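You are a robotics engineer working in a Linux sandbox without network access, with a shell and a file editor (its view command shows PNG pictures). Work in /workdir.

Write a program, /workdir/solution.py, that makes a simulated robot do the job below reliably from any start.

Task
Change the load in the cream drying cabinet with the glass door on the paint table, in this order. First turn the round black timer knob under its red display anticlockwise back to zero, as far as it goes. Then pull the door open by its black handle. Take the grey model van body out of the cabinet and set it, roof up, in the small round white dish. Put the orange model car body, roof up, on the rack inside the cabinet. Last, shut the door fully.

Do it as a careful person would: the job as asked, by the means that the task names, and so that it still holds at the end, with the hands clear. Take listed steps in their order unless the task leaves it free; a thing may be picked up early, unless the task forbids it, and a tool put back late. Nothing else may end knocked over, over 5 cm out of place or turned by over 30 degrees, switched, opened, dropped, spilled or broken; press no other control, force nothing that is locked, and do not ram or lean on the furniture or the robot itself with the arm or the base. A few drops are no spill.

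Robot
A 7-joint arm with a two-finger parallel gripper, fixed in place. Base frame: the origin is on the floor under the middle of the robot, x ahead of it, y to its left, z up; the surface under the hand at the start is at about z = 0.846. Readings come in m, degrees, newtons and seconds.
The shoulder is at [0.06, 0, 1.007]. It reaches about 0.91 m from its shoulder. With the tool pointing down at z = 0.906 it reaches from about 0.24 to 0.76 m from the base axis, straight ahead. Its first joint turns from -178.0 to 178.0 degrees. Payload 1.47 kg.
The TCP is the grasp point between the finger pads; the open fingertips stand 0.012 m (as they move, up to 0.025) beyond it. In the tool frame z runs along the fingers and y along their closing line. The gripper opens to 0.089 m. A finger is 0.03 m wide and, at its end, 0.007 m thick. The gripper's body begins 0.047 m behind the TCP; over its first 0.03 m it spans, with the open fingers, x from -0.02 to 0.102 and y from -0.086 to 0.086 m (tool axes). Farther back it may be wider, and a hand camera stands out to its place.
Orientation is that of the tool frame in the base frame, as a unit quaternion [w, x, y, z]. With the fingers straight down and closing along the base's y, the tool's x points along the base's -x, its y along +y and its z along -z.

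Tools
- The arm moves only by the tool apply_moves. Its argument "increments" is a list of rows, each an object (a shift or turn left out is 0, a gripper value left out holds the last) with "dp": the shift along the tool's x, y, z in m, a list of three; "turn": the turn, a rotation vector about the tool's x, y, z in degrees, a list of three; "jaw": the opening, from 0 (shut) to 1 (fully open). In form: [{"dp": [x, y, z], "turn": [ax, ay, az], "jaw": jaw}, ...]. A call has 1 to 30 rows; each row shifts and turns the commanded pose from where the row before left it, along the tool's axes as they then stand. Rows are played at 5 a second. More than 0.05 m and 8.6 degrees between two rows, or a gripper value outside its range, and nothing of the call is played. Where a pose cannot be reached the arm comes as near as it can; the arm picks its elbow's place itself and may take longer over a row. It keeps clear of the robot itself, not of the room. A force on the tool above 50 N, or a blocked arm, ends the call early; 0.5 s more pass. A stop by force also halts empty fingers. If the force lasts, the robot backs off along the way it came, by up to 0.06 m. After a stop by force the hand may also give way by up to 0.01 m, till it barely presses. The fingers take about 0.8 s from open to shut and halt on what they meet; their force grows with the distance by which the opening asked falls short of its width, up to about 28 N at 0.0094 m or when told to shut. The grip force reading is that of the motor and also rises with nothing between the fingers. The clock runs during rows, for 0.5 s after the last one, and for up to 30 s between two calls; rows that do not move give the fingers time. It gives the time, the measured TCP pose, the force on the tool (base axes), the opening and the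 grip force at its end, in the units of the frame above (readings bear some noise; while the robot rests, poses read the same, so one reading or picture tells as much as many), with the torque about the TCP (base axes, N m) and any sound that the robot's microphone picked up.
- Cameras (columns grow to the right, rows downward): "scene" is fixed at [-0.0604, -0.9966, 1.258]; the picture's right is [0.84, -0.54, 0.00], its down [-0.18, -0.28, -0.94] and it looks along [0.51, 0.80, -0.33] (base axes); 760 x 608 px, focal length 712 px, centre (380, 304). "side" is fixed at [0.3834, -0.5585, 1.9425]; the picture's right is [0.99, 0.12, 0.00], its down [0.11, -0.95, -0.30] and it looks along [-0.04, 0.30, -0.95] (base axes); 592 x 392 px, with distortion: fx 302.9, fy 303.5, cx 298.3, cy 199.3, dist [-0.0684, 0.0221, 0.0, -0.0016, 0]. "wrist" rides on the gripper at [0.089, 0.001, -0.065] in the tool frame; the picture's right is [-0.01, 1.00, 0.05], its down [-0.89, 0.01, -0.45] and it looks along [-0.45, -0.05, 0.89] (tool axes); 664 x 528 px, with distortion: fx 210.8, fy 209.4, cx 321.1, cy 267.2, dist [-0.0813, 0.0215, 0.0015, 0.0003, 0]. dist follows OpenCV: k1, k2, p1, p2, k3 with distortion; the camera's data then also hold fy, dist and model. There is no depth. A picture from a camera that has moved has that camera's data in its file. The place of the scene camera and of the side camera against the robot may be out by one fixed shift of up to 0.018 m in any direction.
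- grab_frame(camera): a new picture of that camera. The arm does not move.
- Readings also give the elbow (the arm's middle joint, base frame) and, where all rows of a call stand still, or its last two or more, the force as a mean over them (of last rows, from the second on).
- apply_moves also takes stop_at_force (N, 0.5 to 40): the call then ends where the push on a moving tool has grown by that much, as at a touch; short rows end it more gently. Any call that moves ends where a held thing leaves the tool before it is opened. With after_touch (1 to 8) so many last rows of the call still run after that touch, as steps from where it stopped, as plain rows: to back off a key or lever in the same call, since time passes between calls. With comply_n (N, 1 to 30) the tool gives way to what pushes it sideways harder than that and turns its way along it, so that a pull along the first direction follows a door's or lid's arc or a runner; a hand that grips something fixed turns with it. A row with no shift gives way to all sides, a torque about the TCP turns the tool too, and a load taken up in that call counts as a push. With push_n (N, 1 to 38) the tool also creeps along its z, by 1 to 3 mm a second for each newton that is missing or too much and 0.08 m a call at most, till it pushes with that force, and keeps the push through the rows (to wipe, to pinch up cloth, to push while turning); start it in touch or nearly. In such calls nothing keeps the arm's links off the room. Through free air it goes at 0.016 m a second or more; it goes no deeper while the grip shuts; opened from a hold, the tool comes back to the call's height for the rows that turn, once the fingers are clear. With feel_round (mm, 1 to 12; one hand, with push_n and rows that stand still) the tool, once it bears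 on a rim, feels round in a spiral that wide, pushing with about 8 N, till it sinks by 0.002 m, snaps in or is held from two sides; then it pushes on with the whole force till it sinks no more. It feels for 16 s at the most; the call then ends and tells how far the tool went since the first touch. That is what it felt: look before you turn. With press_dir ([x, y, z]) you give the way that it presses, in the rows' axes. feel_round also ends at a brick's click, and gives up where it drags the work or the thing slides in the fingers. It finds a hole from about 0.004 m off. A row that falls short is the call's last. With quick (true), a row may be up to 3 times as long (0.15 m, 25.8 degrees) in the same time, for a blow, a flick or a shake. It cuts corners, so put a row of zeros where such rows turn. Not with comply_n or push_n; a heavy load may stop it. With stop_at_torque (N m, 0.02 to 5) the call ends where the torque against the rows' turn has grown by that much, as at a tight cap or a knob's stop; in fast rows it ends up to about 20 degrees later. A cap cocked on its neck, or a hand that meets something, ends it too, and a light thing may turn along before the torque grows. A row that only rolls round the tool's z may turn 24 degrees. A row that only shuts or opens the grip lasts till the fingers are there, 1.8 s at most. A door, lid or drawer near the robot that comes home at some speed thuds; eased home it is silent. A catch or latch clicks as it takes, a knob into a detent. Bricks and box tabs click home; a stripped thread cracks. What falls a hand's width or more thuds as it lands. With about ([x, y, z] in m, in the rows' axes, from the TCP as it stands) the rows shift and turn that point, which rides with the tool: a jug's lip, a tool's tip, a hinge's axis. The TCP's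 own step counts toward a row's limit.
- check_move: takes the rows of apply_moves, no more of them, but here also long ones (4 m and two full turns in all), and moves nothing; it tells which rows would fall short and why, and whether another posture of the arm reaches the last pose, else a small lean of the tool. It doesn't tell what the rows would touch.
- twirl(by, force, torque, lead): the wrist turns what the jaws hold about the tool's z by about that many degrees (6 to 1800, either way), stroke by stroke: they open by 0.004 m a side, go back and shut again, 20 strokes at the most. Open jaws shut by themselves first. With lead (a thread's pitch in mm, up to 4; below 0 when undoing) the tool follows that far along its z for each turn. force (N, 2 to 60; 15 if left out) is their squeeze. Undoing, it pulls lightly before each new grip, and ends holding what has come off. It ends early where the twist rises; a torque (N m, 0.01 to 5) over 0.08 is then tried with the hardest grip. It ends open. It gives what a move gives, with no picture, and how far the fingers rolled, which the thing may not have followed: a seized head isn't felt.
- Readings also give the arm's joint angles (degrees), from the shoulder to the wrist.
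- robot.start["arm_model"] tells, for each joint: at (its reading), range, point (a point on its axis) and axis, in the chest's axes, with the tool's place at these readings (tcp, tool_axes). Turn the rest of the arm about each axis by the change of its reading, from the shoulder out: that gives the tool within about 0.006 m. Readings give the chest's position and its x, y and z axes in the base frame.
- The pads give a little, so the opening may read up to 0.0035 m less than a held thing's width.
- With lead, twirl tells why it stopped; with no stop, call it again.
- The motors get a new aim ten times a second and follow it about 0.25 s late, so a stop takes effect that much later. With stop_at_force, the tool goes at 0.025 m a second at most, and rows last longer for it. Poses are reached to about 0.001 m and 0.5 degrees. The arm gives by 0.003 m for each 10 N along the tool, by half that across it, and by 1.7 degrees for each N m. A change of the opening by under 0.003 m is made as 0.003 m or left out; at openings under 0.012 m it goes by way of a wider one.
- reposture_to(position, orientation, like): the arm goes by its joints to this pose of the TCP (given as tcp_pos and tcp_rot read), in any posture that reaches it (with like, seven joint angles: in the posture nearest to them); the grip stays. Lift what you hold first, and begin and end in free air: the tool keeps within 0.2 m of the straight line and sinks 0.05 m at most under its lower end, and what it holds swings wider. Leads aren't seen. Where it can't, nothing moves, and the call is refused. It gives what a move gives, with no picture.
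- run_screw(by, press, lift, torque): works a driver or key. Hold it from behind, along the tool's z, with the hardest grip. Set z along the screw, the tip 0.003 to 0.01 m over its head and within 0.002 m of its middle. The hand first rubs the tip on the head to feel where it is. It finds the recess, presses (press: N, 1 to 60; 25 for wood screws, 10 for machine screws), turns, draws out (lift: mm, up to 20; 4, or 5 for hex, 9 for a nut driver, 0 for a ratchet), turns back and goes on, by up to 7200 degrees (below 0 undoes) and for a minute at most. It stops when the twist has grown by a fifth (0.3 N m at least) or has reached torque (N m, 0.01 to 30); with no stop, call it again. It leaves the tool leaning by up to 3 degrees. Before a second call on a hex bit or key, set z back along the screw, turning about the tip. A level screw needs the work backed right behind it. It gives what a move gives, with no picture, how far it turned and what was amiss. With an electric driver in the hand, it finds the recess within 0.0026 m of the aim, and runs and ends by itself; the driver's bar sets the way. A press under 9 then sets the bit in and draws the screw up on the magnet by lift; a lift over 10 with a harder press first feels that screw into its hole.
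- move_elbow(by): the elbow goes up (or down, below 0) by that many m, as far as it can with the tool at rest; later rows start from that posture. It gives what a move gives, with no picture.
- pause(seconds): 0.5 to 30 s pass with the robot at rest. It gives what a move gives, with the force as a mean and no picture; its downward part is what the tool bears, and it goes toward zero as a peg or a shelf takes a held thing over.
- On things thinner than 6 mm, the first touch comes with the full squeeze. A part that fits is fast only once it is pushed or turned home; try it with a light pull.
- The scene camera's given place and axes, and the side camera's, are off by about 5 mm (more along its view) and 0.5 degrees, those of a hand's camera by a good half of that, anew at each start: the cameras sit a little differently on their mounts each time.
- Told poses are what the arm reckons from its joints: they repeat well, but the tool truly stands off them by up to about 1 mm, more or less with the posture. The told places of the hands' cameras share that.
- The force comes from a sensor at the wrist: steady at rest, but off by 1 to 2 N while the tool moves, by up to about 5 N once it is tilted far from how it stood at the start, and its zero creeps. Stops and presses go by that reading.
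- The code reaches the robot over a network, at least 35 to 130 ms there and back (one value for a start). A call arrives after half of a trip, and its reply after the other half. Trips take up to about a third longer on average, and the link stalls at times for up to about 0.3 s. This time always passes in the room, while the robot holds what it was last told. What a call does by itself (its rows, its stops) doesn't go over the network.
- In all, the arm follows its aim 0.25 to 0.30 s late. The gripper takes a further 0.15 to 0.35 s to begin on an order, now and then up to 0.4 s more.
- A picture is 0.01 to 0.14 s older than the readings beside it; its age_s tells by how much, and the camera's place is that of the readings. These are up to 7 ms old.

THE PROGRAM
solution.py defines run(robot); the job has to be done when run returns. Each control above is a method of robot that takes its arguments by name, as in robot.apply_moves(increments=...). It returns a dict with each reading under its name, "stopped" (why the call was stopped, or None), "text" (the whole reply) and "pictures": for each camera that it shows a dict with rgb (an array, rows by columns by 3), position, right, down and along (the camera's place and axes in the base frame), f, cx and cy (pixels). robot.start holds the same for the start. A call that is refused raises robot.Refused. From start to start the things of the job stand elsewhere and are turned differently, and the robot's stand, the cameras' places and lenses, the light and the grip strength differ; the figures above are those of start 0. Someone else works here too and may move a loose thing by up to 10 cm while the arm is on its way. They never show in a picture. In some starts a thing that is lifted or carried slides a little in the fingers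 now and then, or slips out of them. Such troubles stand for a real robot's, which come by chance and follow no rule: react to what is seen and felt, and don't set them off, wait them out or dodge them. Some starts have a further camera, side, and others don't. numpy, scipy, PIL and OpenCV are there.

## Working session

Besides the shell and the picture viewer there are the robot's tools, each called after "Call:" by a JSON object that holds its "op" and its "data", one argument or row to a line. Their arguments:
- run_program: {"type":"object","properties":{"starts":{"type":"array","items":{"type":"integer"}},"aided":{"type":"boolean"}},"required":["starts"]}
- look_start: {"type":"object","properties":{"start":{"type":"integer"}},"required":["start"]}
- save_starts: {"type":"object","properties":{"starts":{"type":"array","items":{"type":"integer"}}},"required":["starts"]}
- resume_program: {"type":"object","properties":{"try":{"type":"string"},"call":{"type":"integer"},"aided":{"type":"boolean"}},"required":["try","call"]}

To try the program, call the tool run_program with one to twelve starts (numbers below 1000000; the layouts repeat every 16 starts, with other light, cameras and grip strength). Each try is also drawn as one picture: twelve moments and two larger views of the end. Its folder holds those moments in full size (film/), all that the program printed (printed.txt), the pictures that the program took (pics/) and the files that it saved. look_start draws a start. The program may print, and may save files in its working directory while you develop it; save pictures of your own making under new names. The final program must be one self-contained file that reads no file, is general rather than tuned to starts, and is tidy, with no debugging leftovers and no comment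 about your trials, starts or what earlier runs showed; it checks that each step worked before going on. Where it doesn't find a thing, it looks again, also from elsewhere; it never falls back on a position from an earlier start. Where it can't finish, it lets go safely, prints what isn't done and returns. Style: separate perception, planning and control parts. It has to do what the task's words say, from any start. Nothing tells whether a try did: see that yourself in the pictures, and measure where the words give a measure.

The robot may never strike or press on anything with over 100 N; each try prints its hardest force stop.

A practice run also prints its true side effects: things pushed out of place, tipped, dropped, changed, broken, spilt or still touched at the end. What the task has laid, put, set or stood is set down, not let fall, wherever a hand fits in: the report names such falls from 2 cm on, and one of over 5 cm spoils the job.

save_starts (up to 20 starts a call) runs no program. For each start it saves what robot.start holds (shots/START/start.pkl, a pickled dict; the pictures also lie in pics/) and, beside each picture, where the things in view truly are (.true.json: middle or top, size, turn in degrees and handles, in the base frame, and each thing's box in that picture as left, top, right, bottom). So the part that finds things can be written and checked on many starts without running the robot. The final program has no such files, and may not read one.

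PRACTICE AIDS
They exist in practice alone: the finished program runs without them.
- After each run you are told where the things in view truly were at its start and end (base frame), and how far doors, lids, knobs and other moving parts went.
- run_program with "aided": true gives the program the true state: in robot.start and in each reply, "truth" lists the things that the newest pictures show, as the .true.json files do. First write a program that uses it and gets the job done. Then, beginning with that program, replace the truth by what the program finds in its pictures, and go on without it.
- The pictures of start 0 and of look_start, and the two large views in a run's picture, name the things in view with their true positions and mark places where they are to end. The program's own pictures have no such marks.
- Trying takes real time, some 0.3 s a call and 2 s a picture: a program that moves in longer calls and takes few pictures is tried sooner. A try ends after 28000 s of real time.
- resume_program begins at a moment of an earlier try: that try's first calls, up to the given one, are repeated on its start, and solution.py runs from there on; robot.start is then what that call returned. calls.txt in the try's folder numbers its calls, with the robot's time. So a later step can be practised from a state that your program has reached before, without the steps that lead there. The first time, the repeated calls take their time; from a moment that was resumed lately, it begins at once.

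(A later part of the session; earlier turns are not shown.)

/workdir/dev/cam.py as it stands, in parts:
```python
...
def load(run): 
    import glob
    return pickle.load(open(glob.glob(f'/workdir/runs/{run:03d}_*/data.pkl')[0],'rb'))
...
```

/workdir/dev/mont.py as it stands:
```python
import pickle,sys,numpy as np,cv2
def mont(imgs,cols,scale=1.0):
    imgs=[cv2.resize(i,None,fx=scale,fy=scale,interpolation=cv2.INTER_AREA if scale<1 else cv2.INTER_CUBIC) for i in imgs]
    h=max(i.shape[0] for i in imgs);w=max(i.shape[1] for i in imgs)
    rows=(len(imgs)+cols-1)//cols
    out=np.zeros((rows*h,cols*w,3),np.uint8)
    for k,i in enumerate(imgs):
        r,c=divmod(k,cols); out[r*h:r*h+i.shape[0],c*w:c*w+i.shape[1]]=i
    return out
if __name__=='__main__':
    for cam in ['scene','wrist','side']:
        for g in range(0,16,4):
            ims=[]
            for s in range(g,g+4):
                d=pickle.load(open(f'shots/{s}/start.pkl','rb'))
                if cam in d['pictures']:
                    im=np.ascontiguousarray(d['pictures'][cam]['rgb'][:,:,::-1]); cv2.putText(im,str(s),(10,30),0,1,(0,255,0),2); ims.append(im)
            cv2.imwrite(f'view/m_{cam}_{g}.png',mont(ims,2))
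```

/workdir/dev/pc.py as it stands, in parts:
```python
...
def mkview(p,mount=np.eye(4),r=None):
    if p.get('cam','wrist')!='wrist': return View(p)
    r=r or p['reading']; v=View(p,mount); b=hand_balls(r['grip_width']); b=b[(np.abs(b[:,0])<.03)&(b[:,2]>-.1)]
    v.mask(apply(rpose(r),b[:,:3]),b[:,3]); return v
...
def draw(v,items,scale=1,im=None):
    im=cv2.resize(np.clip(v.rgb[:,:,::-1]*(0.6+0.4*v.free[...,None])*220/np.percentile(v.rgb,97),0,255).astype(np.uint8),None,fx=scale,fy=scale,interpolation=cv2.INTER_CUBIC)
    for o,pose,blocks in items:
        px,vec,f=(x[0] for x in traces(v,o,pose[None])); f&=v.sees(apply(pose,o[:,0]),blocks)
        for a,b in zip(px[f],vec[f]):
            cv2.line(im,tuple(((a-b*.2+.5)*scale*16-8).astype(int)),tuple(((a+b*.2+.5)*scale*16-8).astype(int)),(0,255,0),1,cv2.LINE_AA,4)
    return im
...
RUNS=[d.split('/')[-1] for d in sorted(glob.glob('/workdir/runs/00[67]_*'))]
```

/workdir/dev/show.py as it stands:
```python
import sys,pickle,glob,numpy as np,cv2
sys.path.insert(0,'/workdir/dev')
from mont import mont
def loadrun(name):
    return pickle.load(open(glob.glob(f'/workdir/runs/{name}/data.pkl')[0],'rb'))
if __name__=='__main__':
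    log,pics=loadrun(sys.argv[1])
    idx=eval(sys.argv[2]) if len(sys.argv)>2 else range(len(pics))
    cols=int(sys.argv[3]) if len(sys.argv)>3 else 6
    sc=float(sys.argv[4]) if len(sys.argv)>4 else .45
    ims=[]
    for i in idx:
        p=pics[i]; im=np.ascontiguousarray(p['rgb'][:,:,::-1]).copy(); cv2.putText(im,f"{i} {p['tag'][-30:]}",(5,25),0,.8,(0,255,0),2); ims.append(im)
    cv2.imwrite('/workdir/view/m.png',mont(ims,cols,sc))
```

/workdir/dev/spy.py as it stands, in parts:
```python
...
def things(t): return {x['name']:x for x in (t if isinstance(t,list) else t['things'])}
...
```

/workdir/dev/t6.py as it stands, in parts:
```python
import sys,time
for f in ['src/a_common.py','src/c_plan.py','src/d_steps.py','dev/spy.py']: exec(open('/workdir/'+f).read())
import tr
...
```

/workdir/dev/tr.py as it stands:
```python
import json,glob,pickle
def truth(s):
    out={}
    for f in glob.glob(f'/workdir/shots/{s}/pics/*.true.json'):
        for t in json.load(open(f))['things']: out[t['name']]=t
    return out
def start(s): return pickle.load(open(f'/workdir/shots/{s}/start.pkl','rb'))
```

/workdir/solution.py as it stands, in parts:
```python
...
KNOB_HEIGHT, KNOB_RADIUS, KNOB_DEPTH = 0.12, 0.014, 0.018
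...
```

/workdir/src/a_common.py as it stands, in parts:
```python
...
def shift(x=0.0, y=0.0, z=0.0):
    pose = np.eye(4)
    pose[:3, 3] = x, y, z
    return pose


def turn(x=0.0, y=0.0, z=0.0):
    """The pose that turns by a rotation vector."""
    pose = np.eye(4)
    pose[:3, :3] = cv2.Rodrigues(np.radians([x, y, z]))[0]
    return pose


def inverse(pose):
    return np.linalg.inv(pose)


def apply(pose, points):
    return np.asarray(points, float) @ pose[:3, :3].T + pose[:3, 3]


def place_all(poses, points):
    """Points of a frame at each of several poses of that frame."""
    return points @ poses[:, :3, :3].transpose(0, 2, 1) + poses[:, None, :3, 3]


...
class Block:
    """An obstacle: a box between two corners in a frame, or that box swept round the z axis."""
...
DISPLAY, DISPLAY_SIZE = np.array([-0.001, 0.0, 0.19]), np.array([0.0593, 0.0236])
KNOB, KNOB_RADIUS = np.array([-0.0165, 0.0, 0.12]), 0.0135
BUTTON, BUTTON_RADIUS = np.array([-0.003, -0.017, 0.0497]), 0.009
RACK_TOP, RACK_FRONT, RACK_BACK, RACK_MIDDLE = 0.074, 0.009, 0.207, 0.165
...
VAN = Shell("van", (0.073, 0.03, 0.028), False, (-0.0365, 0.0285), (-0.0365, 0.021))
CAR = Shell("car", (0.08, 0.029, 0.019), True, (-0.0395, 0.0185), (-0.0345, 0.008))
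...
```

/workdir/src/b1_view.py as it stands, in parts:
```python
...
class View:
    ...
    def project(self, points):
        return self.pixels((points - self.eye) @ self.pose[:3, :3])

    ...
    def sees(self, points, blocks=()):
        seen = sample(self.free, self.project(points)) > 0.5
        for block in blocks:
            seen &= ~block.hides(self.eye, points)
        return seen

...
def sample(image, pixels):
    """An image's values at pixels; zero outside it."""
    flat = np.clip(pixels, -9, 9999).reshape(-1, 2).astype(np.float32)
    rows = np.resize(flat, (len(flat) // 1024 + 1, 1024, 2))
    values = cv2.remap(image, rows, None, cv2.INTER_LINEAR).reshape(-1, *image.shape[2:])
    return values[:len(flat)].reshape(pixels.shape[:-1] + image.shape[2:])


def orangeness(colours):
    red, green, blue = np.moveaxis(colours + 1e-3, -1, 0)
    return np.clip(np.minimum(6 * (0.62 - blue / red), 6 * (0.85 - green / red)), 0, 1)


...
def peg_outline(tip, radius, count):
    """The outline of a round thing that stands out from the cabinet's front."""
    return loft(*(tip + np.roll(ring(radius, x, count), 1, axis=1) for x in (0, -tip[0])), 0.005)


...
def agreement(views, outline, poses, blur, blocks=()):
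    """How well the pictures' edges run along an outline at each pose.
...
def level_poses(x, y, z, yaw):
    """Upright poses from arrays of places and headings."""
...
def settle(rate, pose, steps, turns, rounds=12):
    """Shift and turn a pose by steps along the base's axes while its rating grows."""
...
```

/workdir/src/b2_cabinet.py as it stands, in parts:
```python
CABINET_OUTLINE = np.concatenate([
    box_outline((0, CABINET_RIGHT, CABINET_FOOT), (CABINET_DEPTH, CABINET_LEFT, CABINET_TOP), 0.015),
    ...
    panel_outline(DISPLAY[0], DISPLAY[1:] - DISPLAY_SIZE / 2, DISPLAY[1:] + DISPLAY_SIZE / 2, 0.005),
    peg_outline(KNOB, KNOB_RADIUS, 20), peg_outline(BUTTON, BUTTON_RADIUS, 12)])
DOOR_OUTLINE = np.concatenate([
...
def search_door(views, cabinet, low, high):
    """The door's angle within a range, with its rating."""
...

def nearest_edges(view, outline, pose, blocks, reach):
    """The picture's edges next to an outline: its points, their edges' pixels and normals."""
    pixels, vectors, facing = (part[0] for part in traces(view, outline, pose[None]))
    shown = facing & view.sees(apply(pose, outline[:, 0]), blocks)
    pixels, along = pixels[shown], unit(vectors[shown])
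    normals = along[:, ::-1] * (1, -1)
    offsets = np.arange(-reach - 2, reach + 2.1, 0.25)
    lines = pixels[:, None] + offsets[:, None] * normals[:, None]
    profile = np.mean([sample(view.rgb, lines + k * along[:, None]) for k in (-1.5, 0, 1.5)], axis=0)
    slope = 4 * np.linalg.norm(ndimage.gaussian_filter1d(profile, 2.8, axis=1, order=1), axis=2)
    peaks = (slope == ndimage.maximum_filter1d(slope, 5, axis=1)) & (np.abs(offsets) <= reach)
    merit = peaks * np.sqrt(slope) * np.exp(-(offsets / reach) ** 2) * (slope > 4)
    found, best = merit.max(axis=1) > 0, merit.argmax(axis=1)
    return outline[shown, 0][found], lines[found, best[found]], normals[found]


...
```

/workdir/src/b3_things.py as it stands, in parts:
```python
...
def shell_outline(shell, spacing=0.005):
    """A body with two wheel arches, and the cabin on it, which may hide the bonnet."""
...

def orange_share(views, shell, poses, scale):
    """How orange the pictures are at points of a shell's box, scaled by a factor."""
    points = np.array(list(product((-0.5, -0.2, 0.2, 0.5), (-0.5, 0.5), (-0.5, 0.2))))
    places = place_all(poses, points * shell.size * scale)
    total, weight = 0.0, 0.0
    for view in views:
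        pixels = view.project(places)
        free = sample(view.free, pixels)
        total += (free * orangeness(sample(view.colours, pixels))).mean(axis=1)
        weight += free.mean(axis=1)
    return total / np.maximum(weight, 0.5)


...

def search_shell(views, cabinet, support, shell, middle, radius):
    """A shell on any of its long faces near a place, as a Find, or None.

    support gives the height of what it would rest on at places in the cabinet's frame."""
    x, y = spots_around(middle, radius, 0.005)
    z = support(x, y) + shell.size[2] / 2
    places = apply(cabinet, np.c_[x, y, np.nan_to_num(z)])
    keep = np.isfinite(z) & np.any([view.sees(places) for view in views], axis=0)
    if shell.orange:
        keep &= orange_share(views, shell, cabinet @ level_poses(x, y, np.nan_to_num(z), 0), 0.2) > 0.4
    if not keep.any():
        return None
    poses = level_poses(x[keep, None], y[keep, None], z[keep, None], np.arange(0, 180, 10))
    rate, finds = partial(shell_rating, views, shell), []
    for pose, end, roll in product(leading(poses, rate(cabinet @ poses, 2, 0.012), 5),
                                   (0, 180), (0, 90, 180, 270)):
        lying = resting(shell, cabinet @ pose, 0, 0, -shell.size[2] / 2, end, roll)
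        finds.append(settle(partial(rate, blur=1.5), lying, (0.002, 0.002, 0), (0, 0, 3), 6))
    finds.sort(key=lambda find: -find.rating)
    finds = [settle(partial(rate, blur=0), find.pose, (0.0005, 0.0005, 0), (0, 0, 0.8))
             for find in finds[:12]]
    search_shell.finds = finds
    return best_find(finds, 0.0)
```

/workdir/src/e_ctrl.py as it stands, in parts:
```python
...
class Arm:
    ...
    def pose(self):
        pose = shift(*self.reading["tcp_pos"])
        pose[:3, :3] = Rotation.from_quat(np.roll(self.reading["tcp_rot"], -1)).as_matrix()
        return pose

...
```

View /workdir/view/m.png

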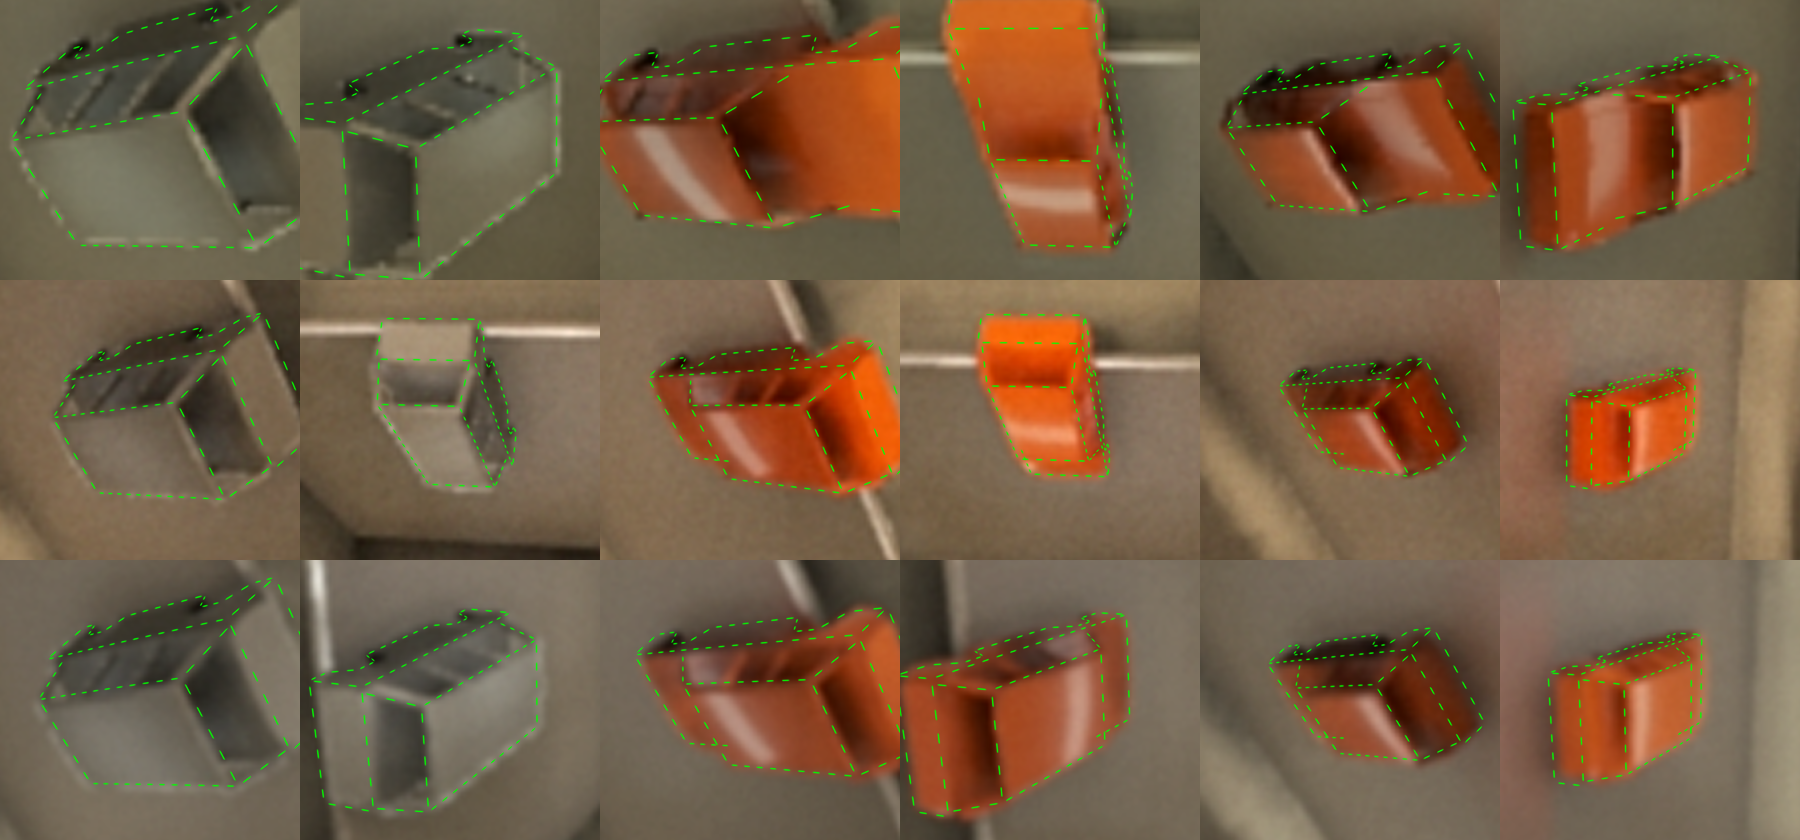

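```bash
cd /workdir; sed -i 's/z\[keep, None\], np.arange(0, 180, 10))/z[keep, None], np.arange(0, 360, 10))/' src/b3_things.py; cd dev; export OMP_NUM_THREADS=1; python p6.py; python show.py 007_start104 "[6,7,8,9,14,15,16,21,22,23,26,27,28,31,32]" 5 0.58
```

```text
007_start108 [26, 27] car 180 [0.92 0.56 0.54 1.23 0.03]
dish 14 min [1.35 0.   0.   0.07 0.   0.14] med [1.5  0.   0.   0.66 0.   0.16] max [1.73 0.   0.   1.66 0.   0.19]
van_rack 15 min [0.73 0.19 0.16 0.06 0.05 0.89] med [0.88 0.37 0.25 0.63 0.29 1.29] max [1.02 0.51 0.41 1.81 1.25 1.45]
van 13 min [0.75 0.14 0.2  0.23 0.05 1.04] med [1.01 0.32 0.28 0.76 0.45 1.33] max [1.11 0.41 0.36 2.08 0.85 1.43]
car 19 min [0.77 0.16 0.38 0.11 0.02 0.31] med [0.92 0.38 0.55 0.72 0.71 0.36] max [1.04 0.49 1.01 1.67 1.25 0.42]
car_rack 24 min [0.49 0.26 0.14 0.19 0.   0.27] med [0.64 0.37 0.27 1.4  0.51 0.34] max [0.75 0.47 0.4  2.9  1.29 0.39]
```

View /workdir/view/m.png

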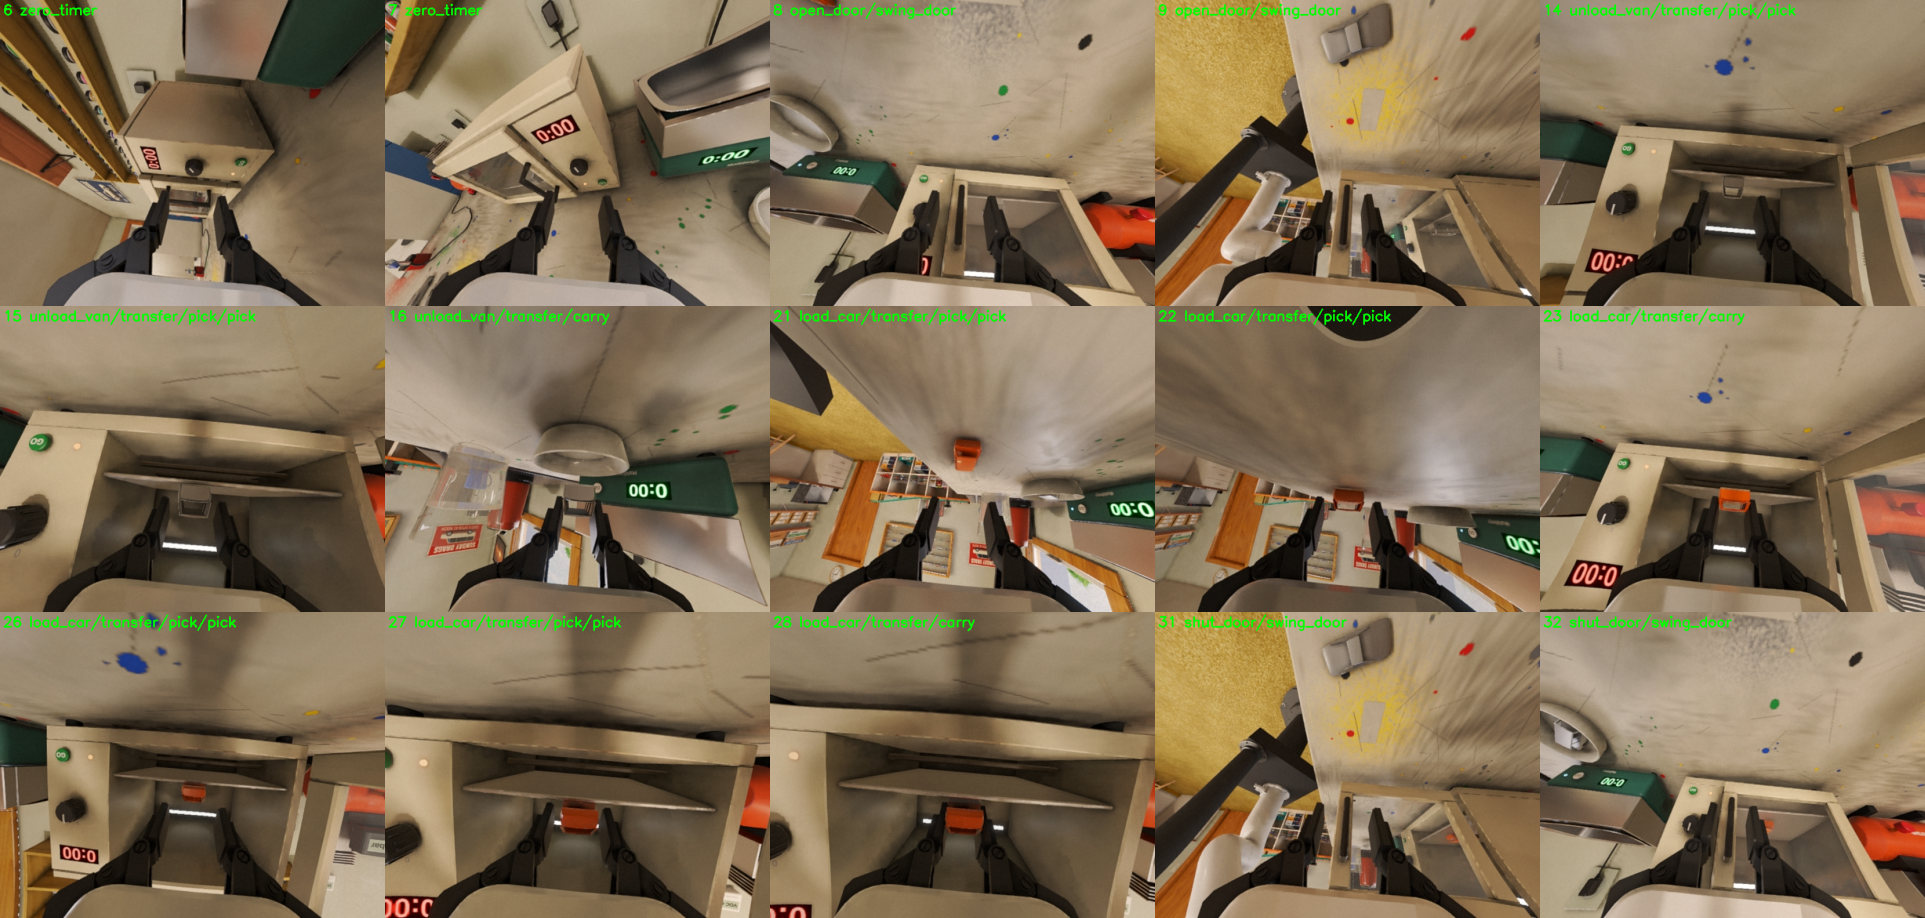

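```bash
cd /workdir/dev; export OMP_NUM_THREADS=1; cat > p12.py <<'EOF'
from pc import *
MT=pickle.load(open('mounts.pkl','rb')); G=[]
for r in RUNS:
    log,pics=loadrun(r); cab,m=MT[r]; cab=cab@shift(.0016); out=[]
    for name,k,L in log:
        if 'stop_at_torque' in k: out.append('%.2f%s%s'%(np.array(L['ft_torque'])@cab[:3,0],'S'*bool(L['stopped']),'c'*('heard' in L)))
    print(r,[round(things(p['truth'])['drying cabinet timer']['now'],1) for p in pics if 'timer' in p['tag']],*out, max(L['finger_force'] for _,_,L in log))
    T={}
    for i,p in enumerate(pics):
        T.update(things(p['truth']))
        if any(w in p['tag'] for w in('timer','swing','pick','carry','survey','locate_cab')): G.append(dict(run=r,i=i,cab=cab,mount=m,T=dict(T),now=things(p['truth']),pic={k:v for k,v in p.items() if k!='truth'},tag=p['tag']))
pickle.dump(G,open('glances.pkl','wb'))
EOF
python p12.py
```

```text
006_start0 [60.0, 0.2] -0.00c 0.02Sc 28.4
006_start15 [60.0, 0.0, 0.0, 0.2] -0.07c 0.10c 0.04S 27.8
006_start2 [60.0, 0.0, 0.0, 0.0, 0.0, 0.4] -0.06c 0.22c 0.23 0.20 0.17 -0.04S 27.4
006_start5 [60.0, 0.0, 0.0, 0.1] -0.05c 0.19c -0.03S 26.5
007_start100 [60.0, 0.2] -0.00c -0.07Sc 28.5
007_start102 [60.0, 0.0, 0.0, 0.2] -0.07c 0.15c -0.08S 28.5
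007_start103 [60.0, 0.0] -0.14c -0.09Sc 27.8
007_start104 [60.0, 0.7] 0.03c -0.01Sc 28.5
007_start105 [60.0, 0.0, 0.0, 0.0] -0.03c 0.16c 0.06S 28.3
007_start108 [60.0, 0.0, 0.0, 0.1] 0.04c 0.45c -0.12S 28.5
007_start109 [60.0, 0.3] -0.10c -0.02Sc 27.1
007_start110 [60.0, 0.0, 0.0, 0.2] -0.01c 0.22c -0.01S 28.4
007_start97 [60.0, 0.0, 0.0, 0.4] -0.06c 0.22c -0.07S 26.6
007_start99 [60.0, 0.0, 0.0, 0.2] -0.01c 0.32c -0.04S 28.7
```

```bash
cd /workdir; python - <<'EOF'
p='src/b2_cabinet.py'; s=open(p).read()
s=s.replace("CABINET_OUTLINE = np.concatenate([","KNOB_OUTLINE = peg_outline(KNOB, KNOB_RADIUS, 20)\nCABINET_OUTLINE = np.concatenate([").replace("    peg_outline(KNOB, KNOB_RADIUS, 20), peg","    KNOB_OUTLINE, peg")
s=s.replace('''def nearest_edges(''','''def read_knob(view, cabinet):
    """How far clockwise from straight up the knob's white mark points, or None if it isn't seen."""
    seat = settle(partial(agreement, [view], KNOB_OUTLINE, blur=0.7), cabinet,
                  (0.0003,) * 3, (0, 0, 0), 6).pose
    angles = np.arange(-90, 270)
    spokes = np.c_[np.zeros(360), -np.sin(np.radians(angles)), np.cos(np.radians(angles))]
    points = apply(seat, KNOB + spokes[:, None] * np.linspace(0.004, 0.0105, 9)[:, None])
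    brightness = (sample(view.colours, view.project(points)).mean(axis=2)
                  * view.sees(points)).mean(axis=1)
    if brightness.max() < 1.4 * np.median(brightness) + 0.03:
        return None
    return float(angles[ndimage.gaussian_filter1d(brightness, 4, mode="wrap").argmax()])


def nearest_edges(''')
open(p,'w').write(s)
EOF
cd dev; export OMP_NUM_THREADS=1; cat > p13.py <<'EOF'
from pc import *
G=pickle.load(open('glances.pkl','rb')); ims=[]; K=[]; D=[]
for g in G:
    if 'timer' in g['tag']:
        v=mkview(g['pic'],g['mount']); a=read_knob(v,g['cab']); t=g['T']['drying cabinet timer']['now']; K.append((round(t),None if a is None else round(a-t)))
        y,z=np.meshgrid(np.linspace(.02,-.02,100),np.linspace(.02,-.02,100)); ims.append(sample(v.rgb,v.project(apply(g['cab'],KNOB+np.dstack([0*y,y,z]))))[:,:,::-1].astype(np.uint8))
    if 'swing' in g['tag']:
        v=mkview(g['pic'],g['mount']); t=g['T']['drying cabinet door']['now']; r,a=search_door([v],g['cab'],max(-2,t-25),t+25); D.append((round(t),round(a-t,1),round(r,2)))
print(sorted(K,key=lambda k:k[0])); print(sorted(D)); cv2.imwrite('../view/m.png',mont(ims,16))
EOF
python p13.py
```

```text
[(0, -11), (0, -19), (0, -39), (0, -30), (0, -8), (0, -5), (0, -6), (0, -9), (0, -2), (0, -7), (0, 7), (0, -6), (0, 12), (0, -1), (0, -22), (0, -19), (0, -11), (0, -11), (0, -12), (0, -10), (0, -14), (0, -25), (0, -29), (0, -11), (0, -10), (0, -24), (0, -17), (0, -13), (0, -24), (0, -28), (0, 1), (0, -7), (0, -9), (1, -12), (60, -11), (60, -28), (60, -2), (60, 0), (60, 5), (60, -5), (60, -13), (60, -11), (60, -17), (60, -22), (60, -12), (60, -15), (60, -16), (60, -4)]
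[(0, -0.5, 1.14), (0, -0.2, 0.97), (0, -0.2, 1.15), (0, -0.2, 1.17), (0, -0.2, 1.18), (0, -0.2, 1.25), (0, -0.1, 1.19), (0, -0.1, 1.26), (0, -0.0, 1.19), (0, -0.0, 1.19), (0, -0.0, 1.21), (0, 0.1, 0.82), (0, 0.1, 1.07), (0, 0.2, 0.89), (0, 0.4, 1.03), (0, 0.7, 0.67), (11, -0.1, 1.15), (12, -0.3, 1.16), (12, -0.2, 1.17), (12, -0.0, 0.64), (12, -0.0, 0.74), (12, -0.0, 1.21), (12, 0.2, 0.65), (16, -0.2, 1.08), (19, -0.2, 0.97), (26, -0.8, 0.79), (26, 1.5, 0.91), (91, -0.1, 0.8), (91, 0.4, 0.75), (92, -1.4, 0.87), (92, -1.0, 0.71), (92, -0.8, 0.72), (92, -0.7, 0.77), (92, -0.4, 0.79), (92, -0.4, 0.81), (92, -0.3, 0.71), (92, -0.3, 0.77), (92, -0.3, 0.77), (92, -0.3, 0.81), (92, -0.3, 0.83), (92, -0.3, 0.85), (92, -0.2, 0.8), (92, -0.2, 0.85), (92, -0.1, 0.73), (92, -0.1, 0.77), (92, -0.1, 0.85), (92, -0.1, 0.92), (92, -0.0, 0.78), (92, 0.1, 0.63), (92, 0.1, 0.73), (92, 0.4, 0.88), (93, -1.2, 0.66)]
```

View /workdir/view/m.png

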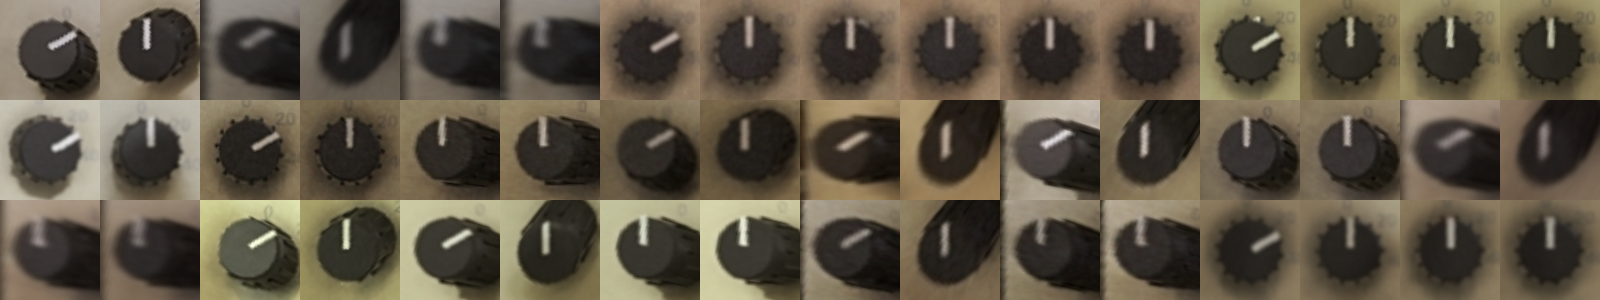

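```bash
cd /workdir; python - <<'EOF'
p='src/b2_cabinet.py'; s=open(p).read()
s=s.replace("KNOB_OUTLINE = peg_outline(KNOB, KNOB_RADIUS, 20)\n","").replace("    KNOB_OUTLINE, peg","    peg_outline(KNOB, KNOB_RADIUS, 20), peg")
a=s.index("def read_knob"); b=s.index("def nearest_edges")
s=s[:a]+'''def read_knob(view, cabinet):
    """How far clockwise from straight up the knob's white mark points, or None if it isn't seen."""
    slips = np.linspace(-0.002, 0.002, 11)
    guesses = np.array(list(product(range(-60, 300, 2), slips, slips[::5])))
    spokes = np.array([cabinet @ shift(-KNOB_DEPTH, *KNOB[1:]) @ turn(x=angle) @ shift(0, y, z)
                       for angle, y, z in guesses])
    points = np.array(list(product([0], (-0.0028, 0, 0.0028), np.linspace(0.001, 0.0105, 8))))
    brightness = sample(view.rgb.mean(axis=2) * view.free, view.project(place_all(spokes, points)))
    right, mark, left = np.moveaxis(brightness.reshape(-1, 3, 8), 1, 0)
    contrast = (mark - (left + right) / 2).mean(axis=1)
    if contrast.max() <= 0.25 * np.median(brightness):
        return None
    return float(guesses[contrast.argmax(), 0])


'''+s[b:]
open(p,'w').write(s)
p='src/a_common.py'; s=open(p).read()
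s=s.replace("KNOB, KNOB_RADIUS = np.array([-0.0165, 0.0, 0.12]), 0.0135","KNOB, KNOB_RADIUS, KNOB_DEPTH = np.array([-0.0165, 0.0, 0.12]), 0.0135, 0.019")
open(p,'w').write(s)
EOF
cd dev; export OMP_NUM_THREADS=1; cat > p13.py <<'EOF'
from pc import *
G=pickle.load(open('glances.pkl','rb')); K=[]; D=[]
for g in G:
    if 'timer' in g['tag'] or 'locate_cab' in g['tag']:
        v=mkview(g['pic'],g['mount']); t0=time.time(); a=read_knob(v,g['cab']); t=g['T']['drying cabinet timer']['now']; e=apply(inverse(g['cab']),v.eye)-KNOB
        K.append((round(np.linalg.norm(e)**2/-e[0],2),None if a is None else round(a-t)))
print(*[f'{a}:{b}' for a,b in sorted(K,key=lambda k:k[0])],time.time()-t0)
EOF
python p13.py
```

```text
0.18:0 0.18:0 0.18:0 0.18:-2 0.18:2 0.18:2 0.18:0 0.18:0 0.18:2 0.18:0 0.18:-2 0.18:0 0.18:0 0.18:2 0.18:4 0.18:-2 0.18:0 0.19:0 0.19:-2 0.19:2 0.2:0 0.2:-2 0.2:0 0.2:0 0.21:0 0.21:0 0.22:0 0.22:0 0.22:0 0.23:0 0.23:2 0.23:-2 0.23:-2 0.23:-2 0.23:0 0.23:0 0.23:2 0.23:-2 0.23:0 0.23:0 0.24:-2 0.24:-2 0.24:-2 0.25:-2 0.25:0 0.25:0 0.31:0 0.31:0 0.31:2 0.31:-2 0.32:0 0.32:0 0.32:-4 0.32:2 0.33:2 0.33:2 0.33:4 0.33:0 0.33:2 0.33:2 0.34:2 0.34:1 0.47:2 0.48:6 0.48:None 0.48:4 0.48:2 0.48:0 0.48:4 0.48:0 0.48:8 0.48:0 0.48:6 0.48:4 0.49:0 0.49:0 0.54:4 0.55:4 0.55:-2 0.55:-6 0.55:6 0.55:-4 0.55:-4 0.55:4 0.55:-2 0.55:-2 0.55:-2 0.56:-2 0.56:4 0.0866703987121582
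```

```bash
cd /workdir
grep -h REFUSED runs/00[67]_*/out.log | cut -c1-170; python - <<'EOF'
import pickle
s=pickle.load(open('/workdir/runs/007_start97/start.pkl','rb')); print(s['arm_model']['range'], s['joint angles']); print([k for k in s])
EOF
grep -h -i -m2 "refus\|no way" runs/007_start97/calls.txt | cut -c1-500
```

```text
  #5 reposture_to REFUSED [-60. -26.   4. 113.   9.  64. 164.] [-90. -54.  29. 119.  30.  59. 152.] it found no way there; nothing
  #6 reposture_to REFUSED [-54. -44.  39. 123.  32.  66. 152.] [-77. -82.  51. 125.  50.  56. 138.] it found no way there; nothing
  #3 reposture_to REFUSED [-49.  -9.  22.  89.   3.  99. 153.] [-62. -49.  36. 113.  43.  81. 150.] it found no way there; nothing
  #4 reposture_to REFUSED [-49.  -9.  22.  89.   3.  99. 153.] [-77. -77.  37. 118.  57.  89. 105.] it found no way there; nothing
  #5 reposture_to REFUSED [-49.  -9.  22.  89.   3.  99. 153.] [-62. -58.  33. 120.  54.  75. 144.] it found no way there; nothing
  #6 reposture_to REFUSED [-49.  -9.  22.  89.   3.  99. 153.] [-70. -76.  34. 124.  64.  84. 102.] it found no way there; nothing
[[-175.0, 175.0], [-116.0, 118.0], [-175.0, 175.0], [-3.0, 181.0], [-175.0, 175.0], [-95.0, 178.0], [-175.0, 175.0]] [-49.3, -10.6, 21.9, 94.8, 4.0, 95.0, 152.7]
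['stopped', 'text', 't', 'tcp_pos', 'tcp_rot', 'contact_force', 'ft_torque', 'grip_width', 'finger_force', 'joint angles', 'elbow', 'chest position', 'chest axes', 'truth', 'pictures', 'arm_model']
```

```bash
cd /workdir/dev; export OMP_NUM_THREADS=1; cat > p14.py <<'EOF'
from pc import *
G=pickle.load(open('glances.pkl','rb')); R={}; NAMES={VAN:'primed van body shell',CAR:'wagon body shell'}; rng=np.random.default_rng(0)
def near(v,sh,pose):
    rate=partial(shell_rating,[v],sh)
    f=settle(partial(rate,blur=1),pose,(.001,.001,.0005),(0,0,1),3); return settle(partial(rate,blur=0),f.pose,(.0004,.0004,.0003),(0,0,0),2)
for g in G:
    if 'pick' in g['tag'] or 'carry' in g['tag']:
        sh=VAN if 'van' in g['tag'] else CAR; t=g['now'].get(NAMES[sh])
        if not t: continue
        v=mkview(g['pic'],g['mount']); pose=shift(*t['centre'])@turn(z=t['yaw']); d=np.linalg.norm(pose[:3,3]-g['pic']['reading']['tcp_pos'])
        if t['tilt']>5: continue
        key=sh.name+('_carry' if 'carry' in g['tag'] else ('_rack' if apply(inverse(g['cab']),t['centre'])[0]>0 else '_table')+('_far' if d>.04 else '_near'))
        f=near(v,sh,shift(*rng.normal(0,.001,2))@pose)
        R.setdefault(key,[]).append([f.rating]+[near(v,sh,pose@shift(*o)).rating for o in((.02,0),(-.02,0),(.06,0),(-.06,0),(0,.01),(0,-.03),(0,.06))])
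for k,v in sorted(R.items()): v=np.array(v); print(k,len(v),'pos',np.percentile(v[:,0],[0,20,50]).round(2),'negmax',v[:,1:].max(0).round(2),'negmed',np.median(v[:,1:],0).round(2))
EOF
python p14.py
```

```text
car_carry 26 pos [-0.31 -0.1   0.7 ] negmax [ 0.82  0.7   0.63  0.43  0.22  0.15 -0.19] negmed [ 0.27  0.02 -0.12 -0.07  0.03 -0.24 -0.4 ]
car_rack_far 12 pos [0.21 0.27 0.32] negmax [ 0.14  0.25  0.25  0.31 -0.02 -0.21 -0.31] negmed [-0.06  0.03 -0.2   0.14 -0.2  -0.32 -0.43]
car_rack_near 12 pos [-0.06  0.01  0.1 ] negmax [ 0.15  0.2   0.19  0.2  -0.11 -0.34 -0.38] negmed [-0.02  0.06 -0.1  -0.   -0.18 -0.4  -0.43]
car_table_far 23 pos [0.28 0.64 0.73] negmax [ 0.56  0.57  0.39  0.39  0.2  -0.02 -0.14] negmed [ 0.37  0.36 -0.06 -0.06  0.01 -0.18 -0.43]
car_table_near 12 pos [0.64 0.75 0.86] negmax [0.64 0.65 0.48 0.35 0.15 0.1  0.02] negmed [ 0.41  0.42  0.1  -0.03 -0.03 -0.07 -0.35]
van_carry 13 pos [0.74 0.89 1.  ] negmax [0.94 0.95 0.66 0.39 0.79 0.64 0.32] negmed [0.76 0.54 0.53 0.3  0.57 0.35 0.17]
van_rack_far 14 pos [0.9  0.95 1.02] negmax [1.29 1.01 0.73 0.49 0.83 0.96 0.49] negmed [1.07 0.8  0.65 0.4  0.31 0.62 0.22]
van_rack_near 13 pos [0.91 1.   1.04] negmax [1.2  0.79 0.67 0.66 0.62 0.73 0.31] negmed [0.87 0.63 0.52 0.38 0.43 0.51 0.25]
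```

```bash
cd /workdir; python - <<'EOF'
p='src/b3_things.py'; s=open(p).read()
a=s.index("def orange_share"); b=s.index("def search_shell")
s=s[:a]+'''def orange_share(views, shell, poses, scale, blocks):
    """How orange the pictures are at points of a shell's box, scaled by a factor."""
    points = np.array(list(product((-0.5, -0.2, 0.2, 0.5), (-0.5, 0.5), (-0.5, 0.2))))
    places = place_all(poses, points * shell.size * scale)
    total, weight = 0.0, 0.0
    for view in views:
        seen = view.sees(places, blocks)
        total += (seen * orangeness(sample(view.colours, view.project(places)))).mean(axis=1)
        weight += seen.mean(axis=1)
    return total / np.maximum(weight, 0.25)


def shell_rating(views, shell, blocks, poses, blur, spacing=0.005):
    """How well the pictures show a shell at each pose, by its edges and its colour."""
    orange = orange_share(views, shell, poses, 0.75, blocks)
    return (agreement(views, shell_outline(shell, spacing), poses, blur, blocks)
            - 0.5 * (1 - orange if shell.orange else orange))


'''+s[b:]
s=s.replace("np.nan_to_num(z), 0), 0.2) > 0.4","np.nan_to_num(z), 0), 0.2, ()) > 0.4").replace("partial(shell_rating, views, shell), []","partial(shell_rating, views, shell, ()), []")
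open(p,'w').write(s)
EOF
cd dev; export OMP_NUM_THREADS=1; cat > p14.py <<'EOF'
from pc import *
G=pickle.load(open('glances.pkl','rb')); R={}; NAMES={VAN:'primed van body shell',CAR:'wagon body shell'}; rng=np.random.default_rng(0); ims=[]
for g in G:
    if 'pick' in g['tag']:
        sh=VAN if 'van' in g['tag'] else CAR; t=g['now'].get(NAMES[sh])
        if not t: continue
        v=mkview(g['pic'],g['mount']); pose=shift(*t['centre'])@turn(z=t['yaw']); d=np.linalg.norm(pose[:3,3]-g['pic']['reading']['tcp_pos'])
        if t['tilt']>5: continue
        key=sh.name+(('_rack' if apply(inverse(g['cab']),t['centre'])[0]>0 else '_table')+('_far' if d>.04 else '_near'))
        blocks=[Block(g['cab'],(RACK_FRONT,0,RACK_TOP-.004),(RACK_BACK,.29,RACK_TOP))]
        rate=partial(shell_rating,[v],sh,blocks)
        P=level_poses(np.arange(-.1,.101,.01)[:,None,None],np.arange(-.1,.101,.001)[:,None],np.array([-.001,0,.001]),0); r=rate(pose@P,1)
        inn=(abs(P[:,0,3])<.025)&(abs(P[:,1,3])<.0035)
        R.setdefault(key,[]).append((r[inn].max(),r[inn].max()-r[~inn].max(),*P[r.argmax(),:2,3]*1e3))
        if len(R[key])<4:
            im=draw(v,[(shell_outline(sh),pose,blocks)],3); x,y=(v.project(pose[:3,3])*3).astype(int); ims.append(im[y-130:y+130,x-150:x+150])
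np.set_printoptions(linewidth=200,suppress=True)
for k,v in sorted(R.items()): v=np.array(v); print(k,len(v)); print(v.T.round(2))
cv2.imwrite('../view/m.png',mont(ims,6))
EOF
python p14.py
```

```text
car_rack_far 12
[[  0.3    0.3    0.28   0.23   0.41   0.22   0.47   0.55   0.45   0.37   0.24   0.22]
 [  0.27   0.29   0.31   0.27   0.3    0.27   0.33   0.42   0.27   0.31   0.24   0.3 ]
 [ -0.    -0.    -0.    10.    -0.   -10.   -10.    -0.    -0.    -0.    -0.   -10.  ]
 [  2.     0.    -1.     1.     0.    -1.     1.    -1.     0.     0.     1.     0.  ]]
car_rack_near 12
[[  0.09   0.14   0.2    0.1    0.22   0.02   0.3    0.37   0.31   0.17   0.2    0.17]
 [  0.14   0.19   0.21   0.17   0.2    0.12   0.17   0.14   0.11  -0.01   0.11   0.15]
 [ -0.    10.    -0.    -0.    -0.    -0.    -0.    -0.    10.   -60.    -0.    10.  ]
 [  1.    -1.     0.     1.     0.    -1.     0.    -1.     0.     0.    -1.     0.  ]]
car_table_far 23
[[  0.56   0.38   0.65   0.66   0.48   0.48   0.45   0.73   0.62   0.13   0.56   0.47   0.65  -0.02   0.64   0.72   0.66   0.55   0.65   0.48   0.48   0.48   0.72]
 [  0.31   0.33   0.37   0.38   0.37   0.5    0.38   0.43   0.39  -0.11   0.51   0.28   0.39  -0.11   0.45   0.51   0.51   0.43   0.3    0.31   0.12   0.36   0.5 ]
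 [ -0.    -0.    -0.    -0.    -0.    -0.    -0.    -0.    -0.   -10.    -0.    10.    -0.    40.    -0.    -0.    -0.    -0.    -0.    -0.    -0.    -0.    -0.  ]
 [  0.     1.     0.     0.     0.     0.     0.     0.     0.    -4.     1.     1.     0.    10.     0.     0.     0.    -1.    -1.     1.     0.     0.     0.  ]]
car_table_near 12
[[  0.62   0.49   0.63   0.58   0.55   0.53   0.56   0.5    0.55   0.66   0.5    0.56]
 [  0.32   0.31   0.3    0.24   0.52   0.47   0.35   0.07   0.15   0.52   0.28   0.19]
 [ -0.    -0.   -10.    -0.    -0.    -0.   -10.    10.    -0.    -0.    -0.    -0.  ]
 [  0.     1.    -1.     0.     0.     1.     0.    -1.     0.     0.     0.     0.  ]]
van_rack_far 14
[[ 0.88  0.77  0.85  0.85  0.88  0.84  0.79  0.84  0.86  0.81  0.7   0.86  0.82  0.79]
 [ 0.34  0.25  0.23  0.26  0.29  0.24  0.12  0.22  0.21  0.22  0.09  0.35  0.24  0.19]
 [-0.   -0.   10.   10.   10.   10.   10.   10.   10.   10.   -0.   10.   10.   20.  ]
 [ 0.    0.    1.    0.   -1.    0.    1.    0.    0.    2.    1.    0.    0.    0.  ]]
van_rack_near 13
[[ 0.74  0.92  0.85  0.91  0.84  0.88  0.84  0.74  0.86  0.88  0.87  0.74  0.83]
 [ 0.24  0.43  0.37  0.46  0.37  0.47  0.37  0.31  0.37  0.33  0.31  0.29  0.39]
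 [10.   10.   10.   10.   10.   10.   10.   -0.   10.   10.   10.   10.   10.  ]
 [ 0.    1.    1.    0.   -1.    0.    0.   -1.    0.    2.    0.    0.    1.  ]]
```

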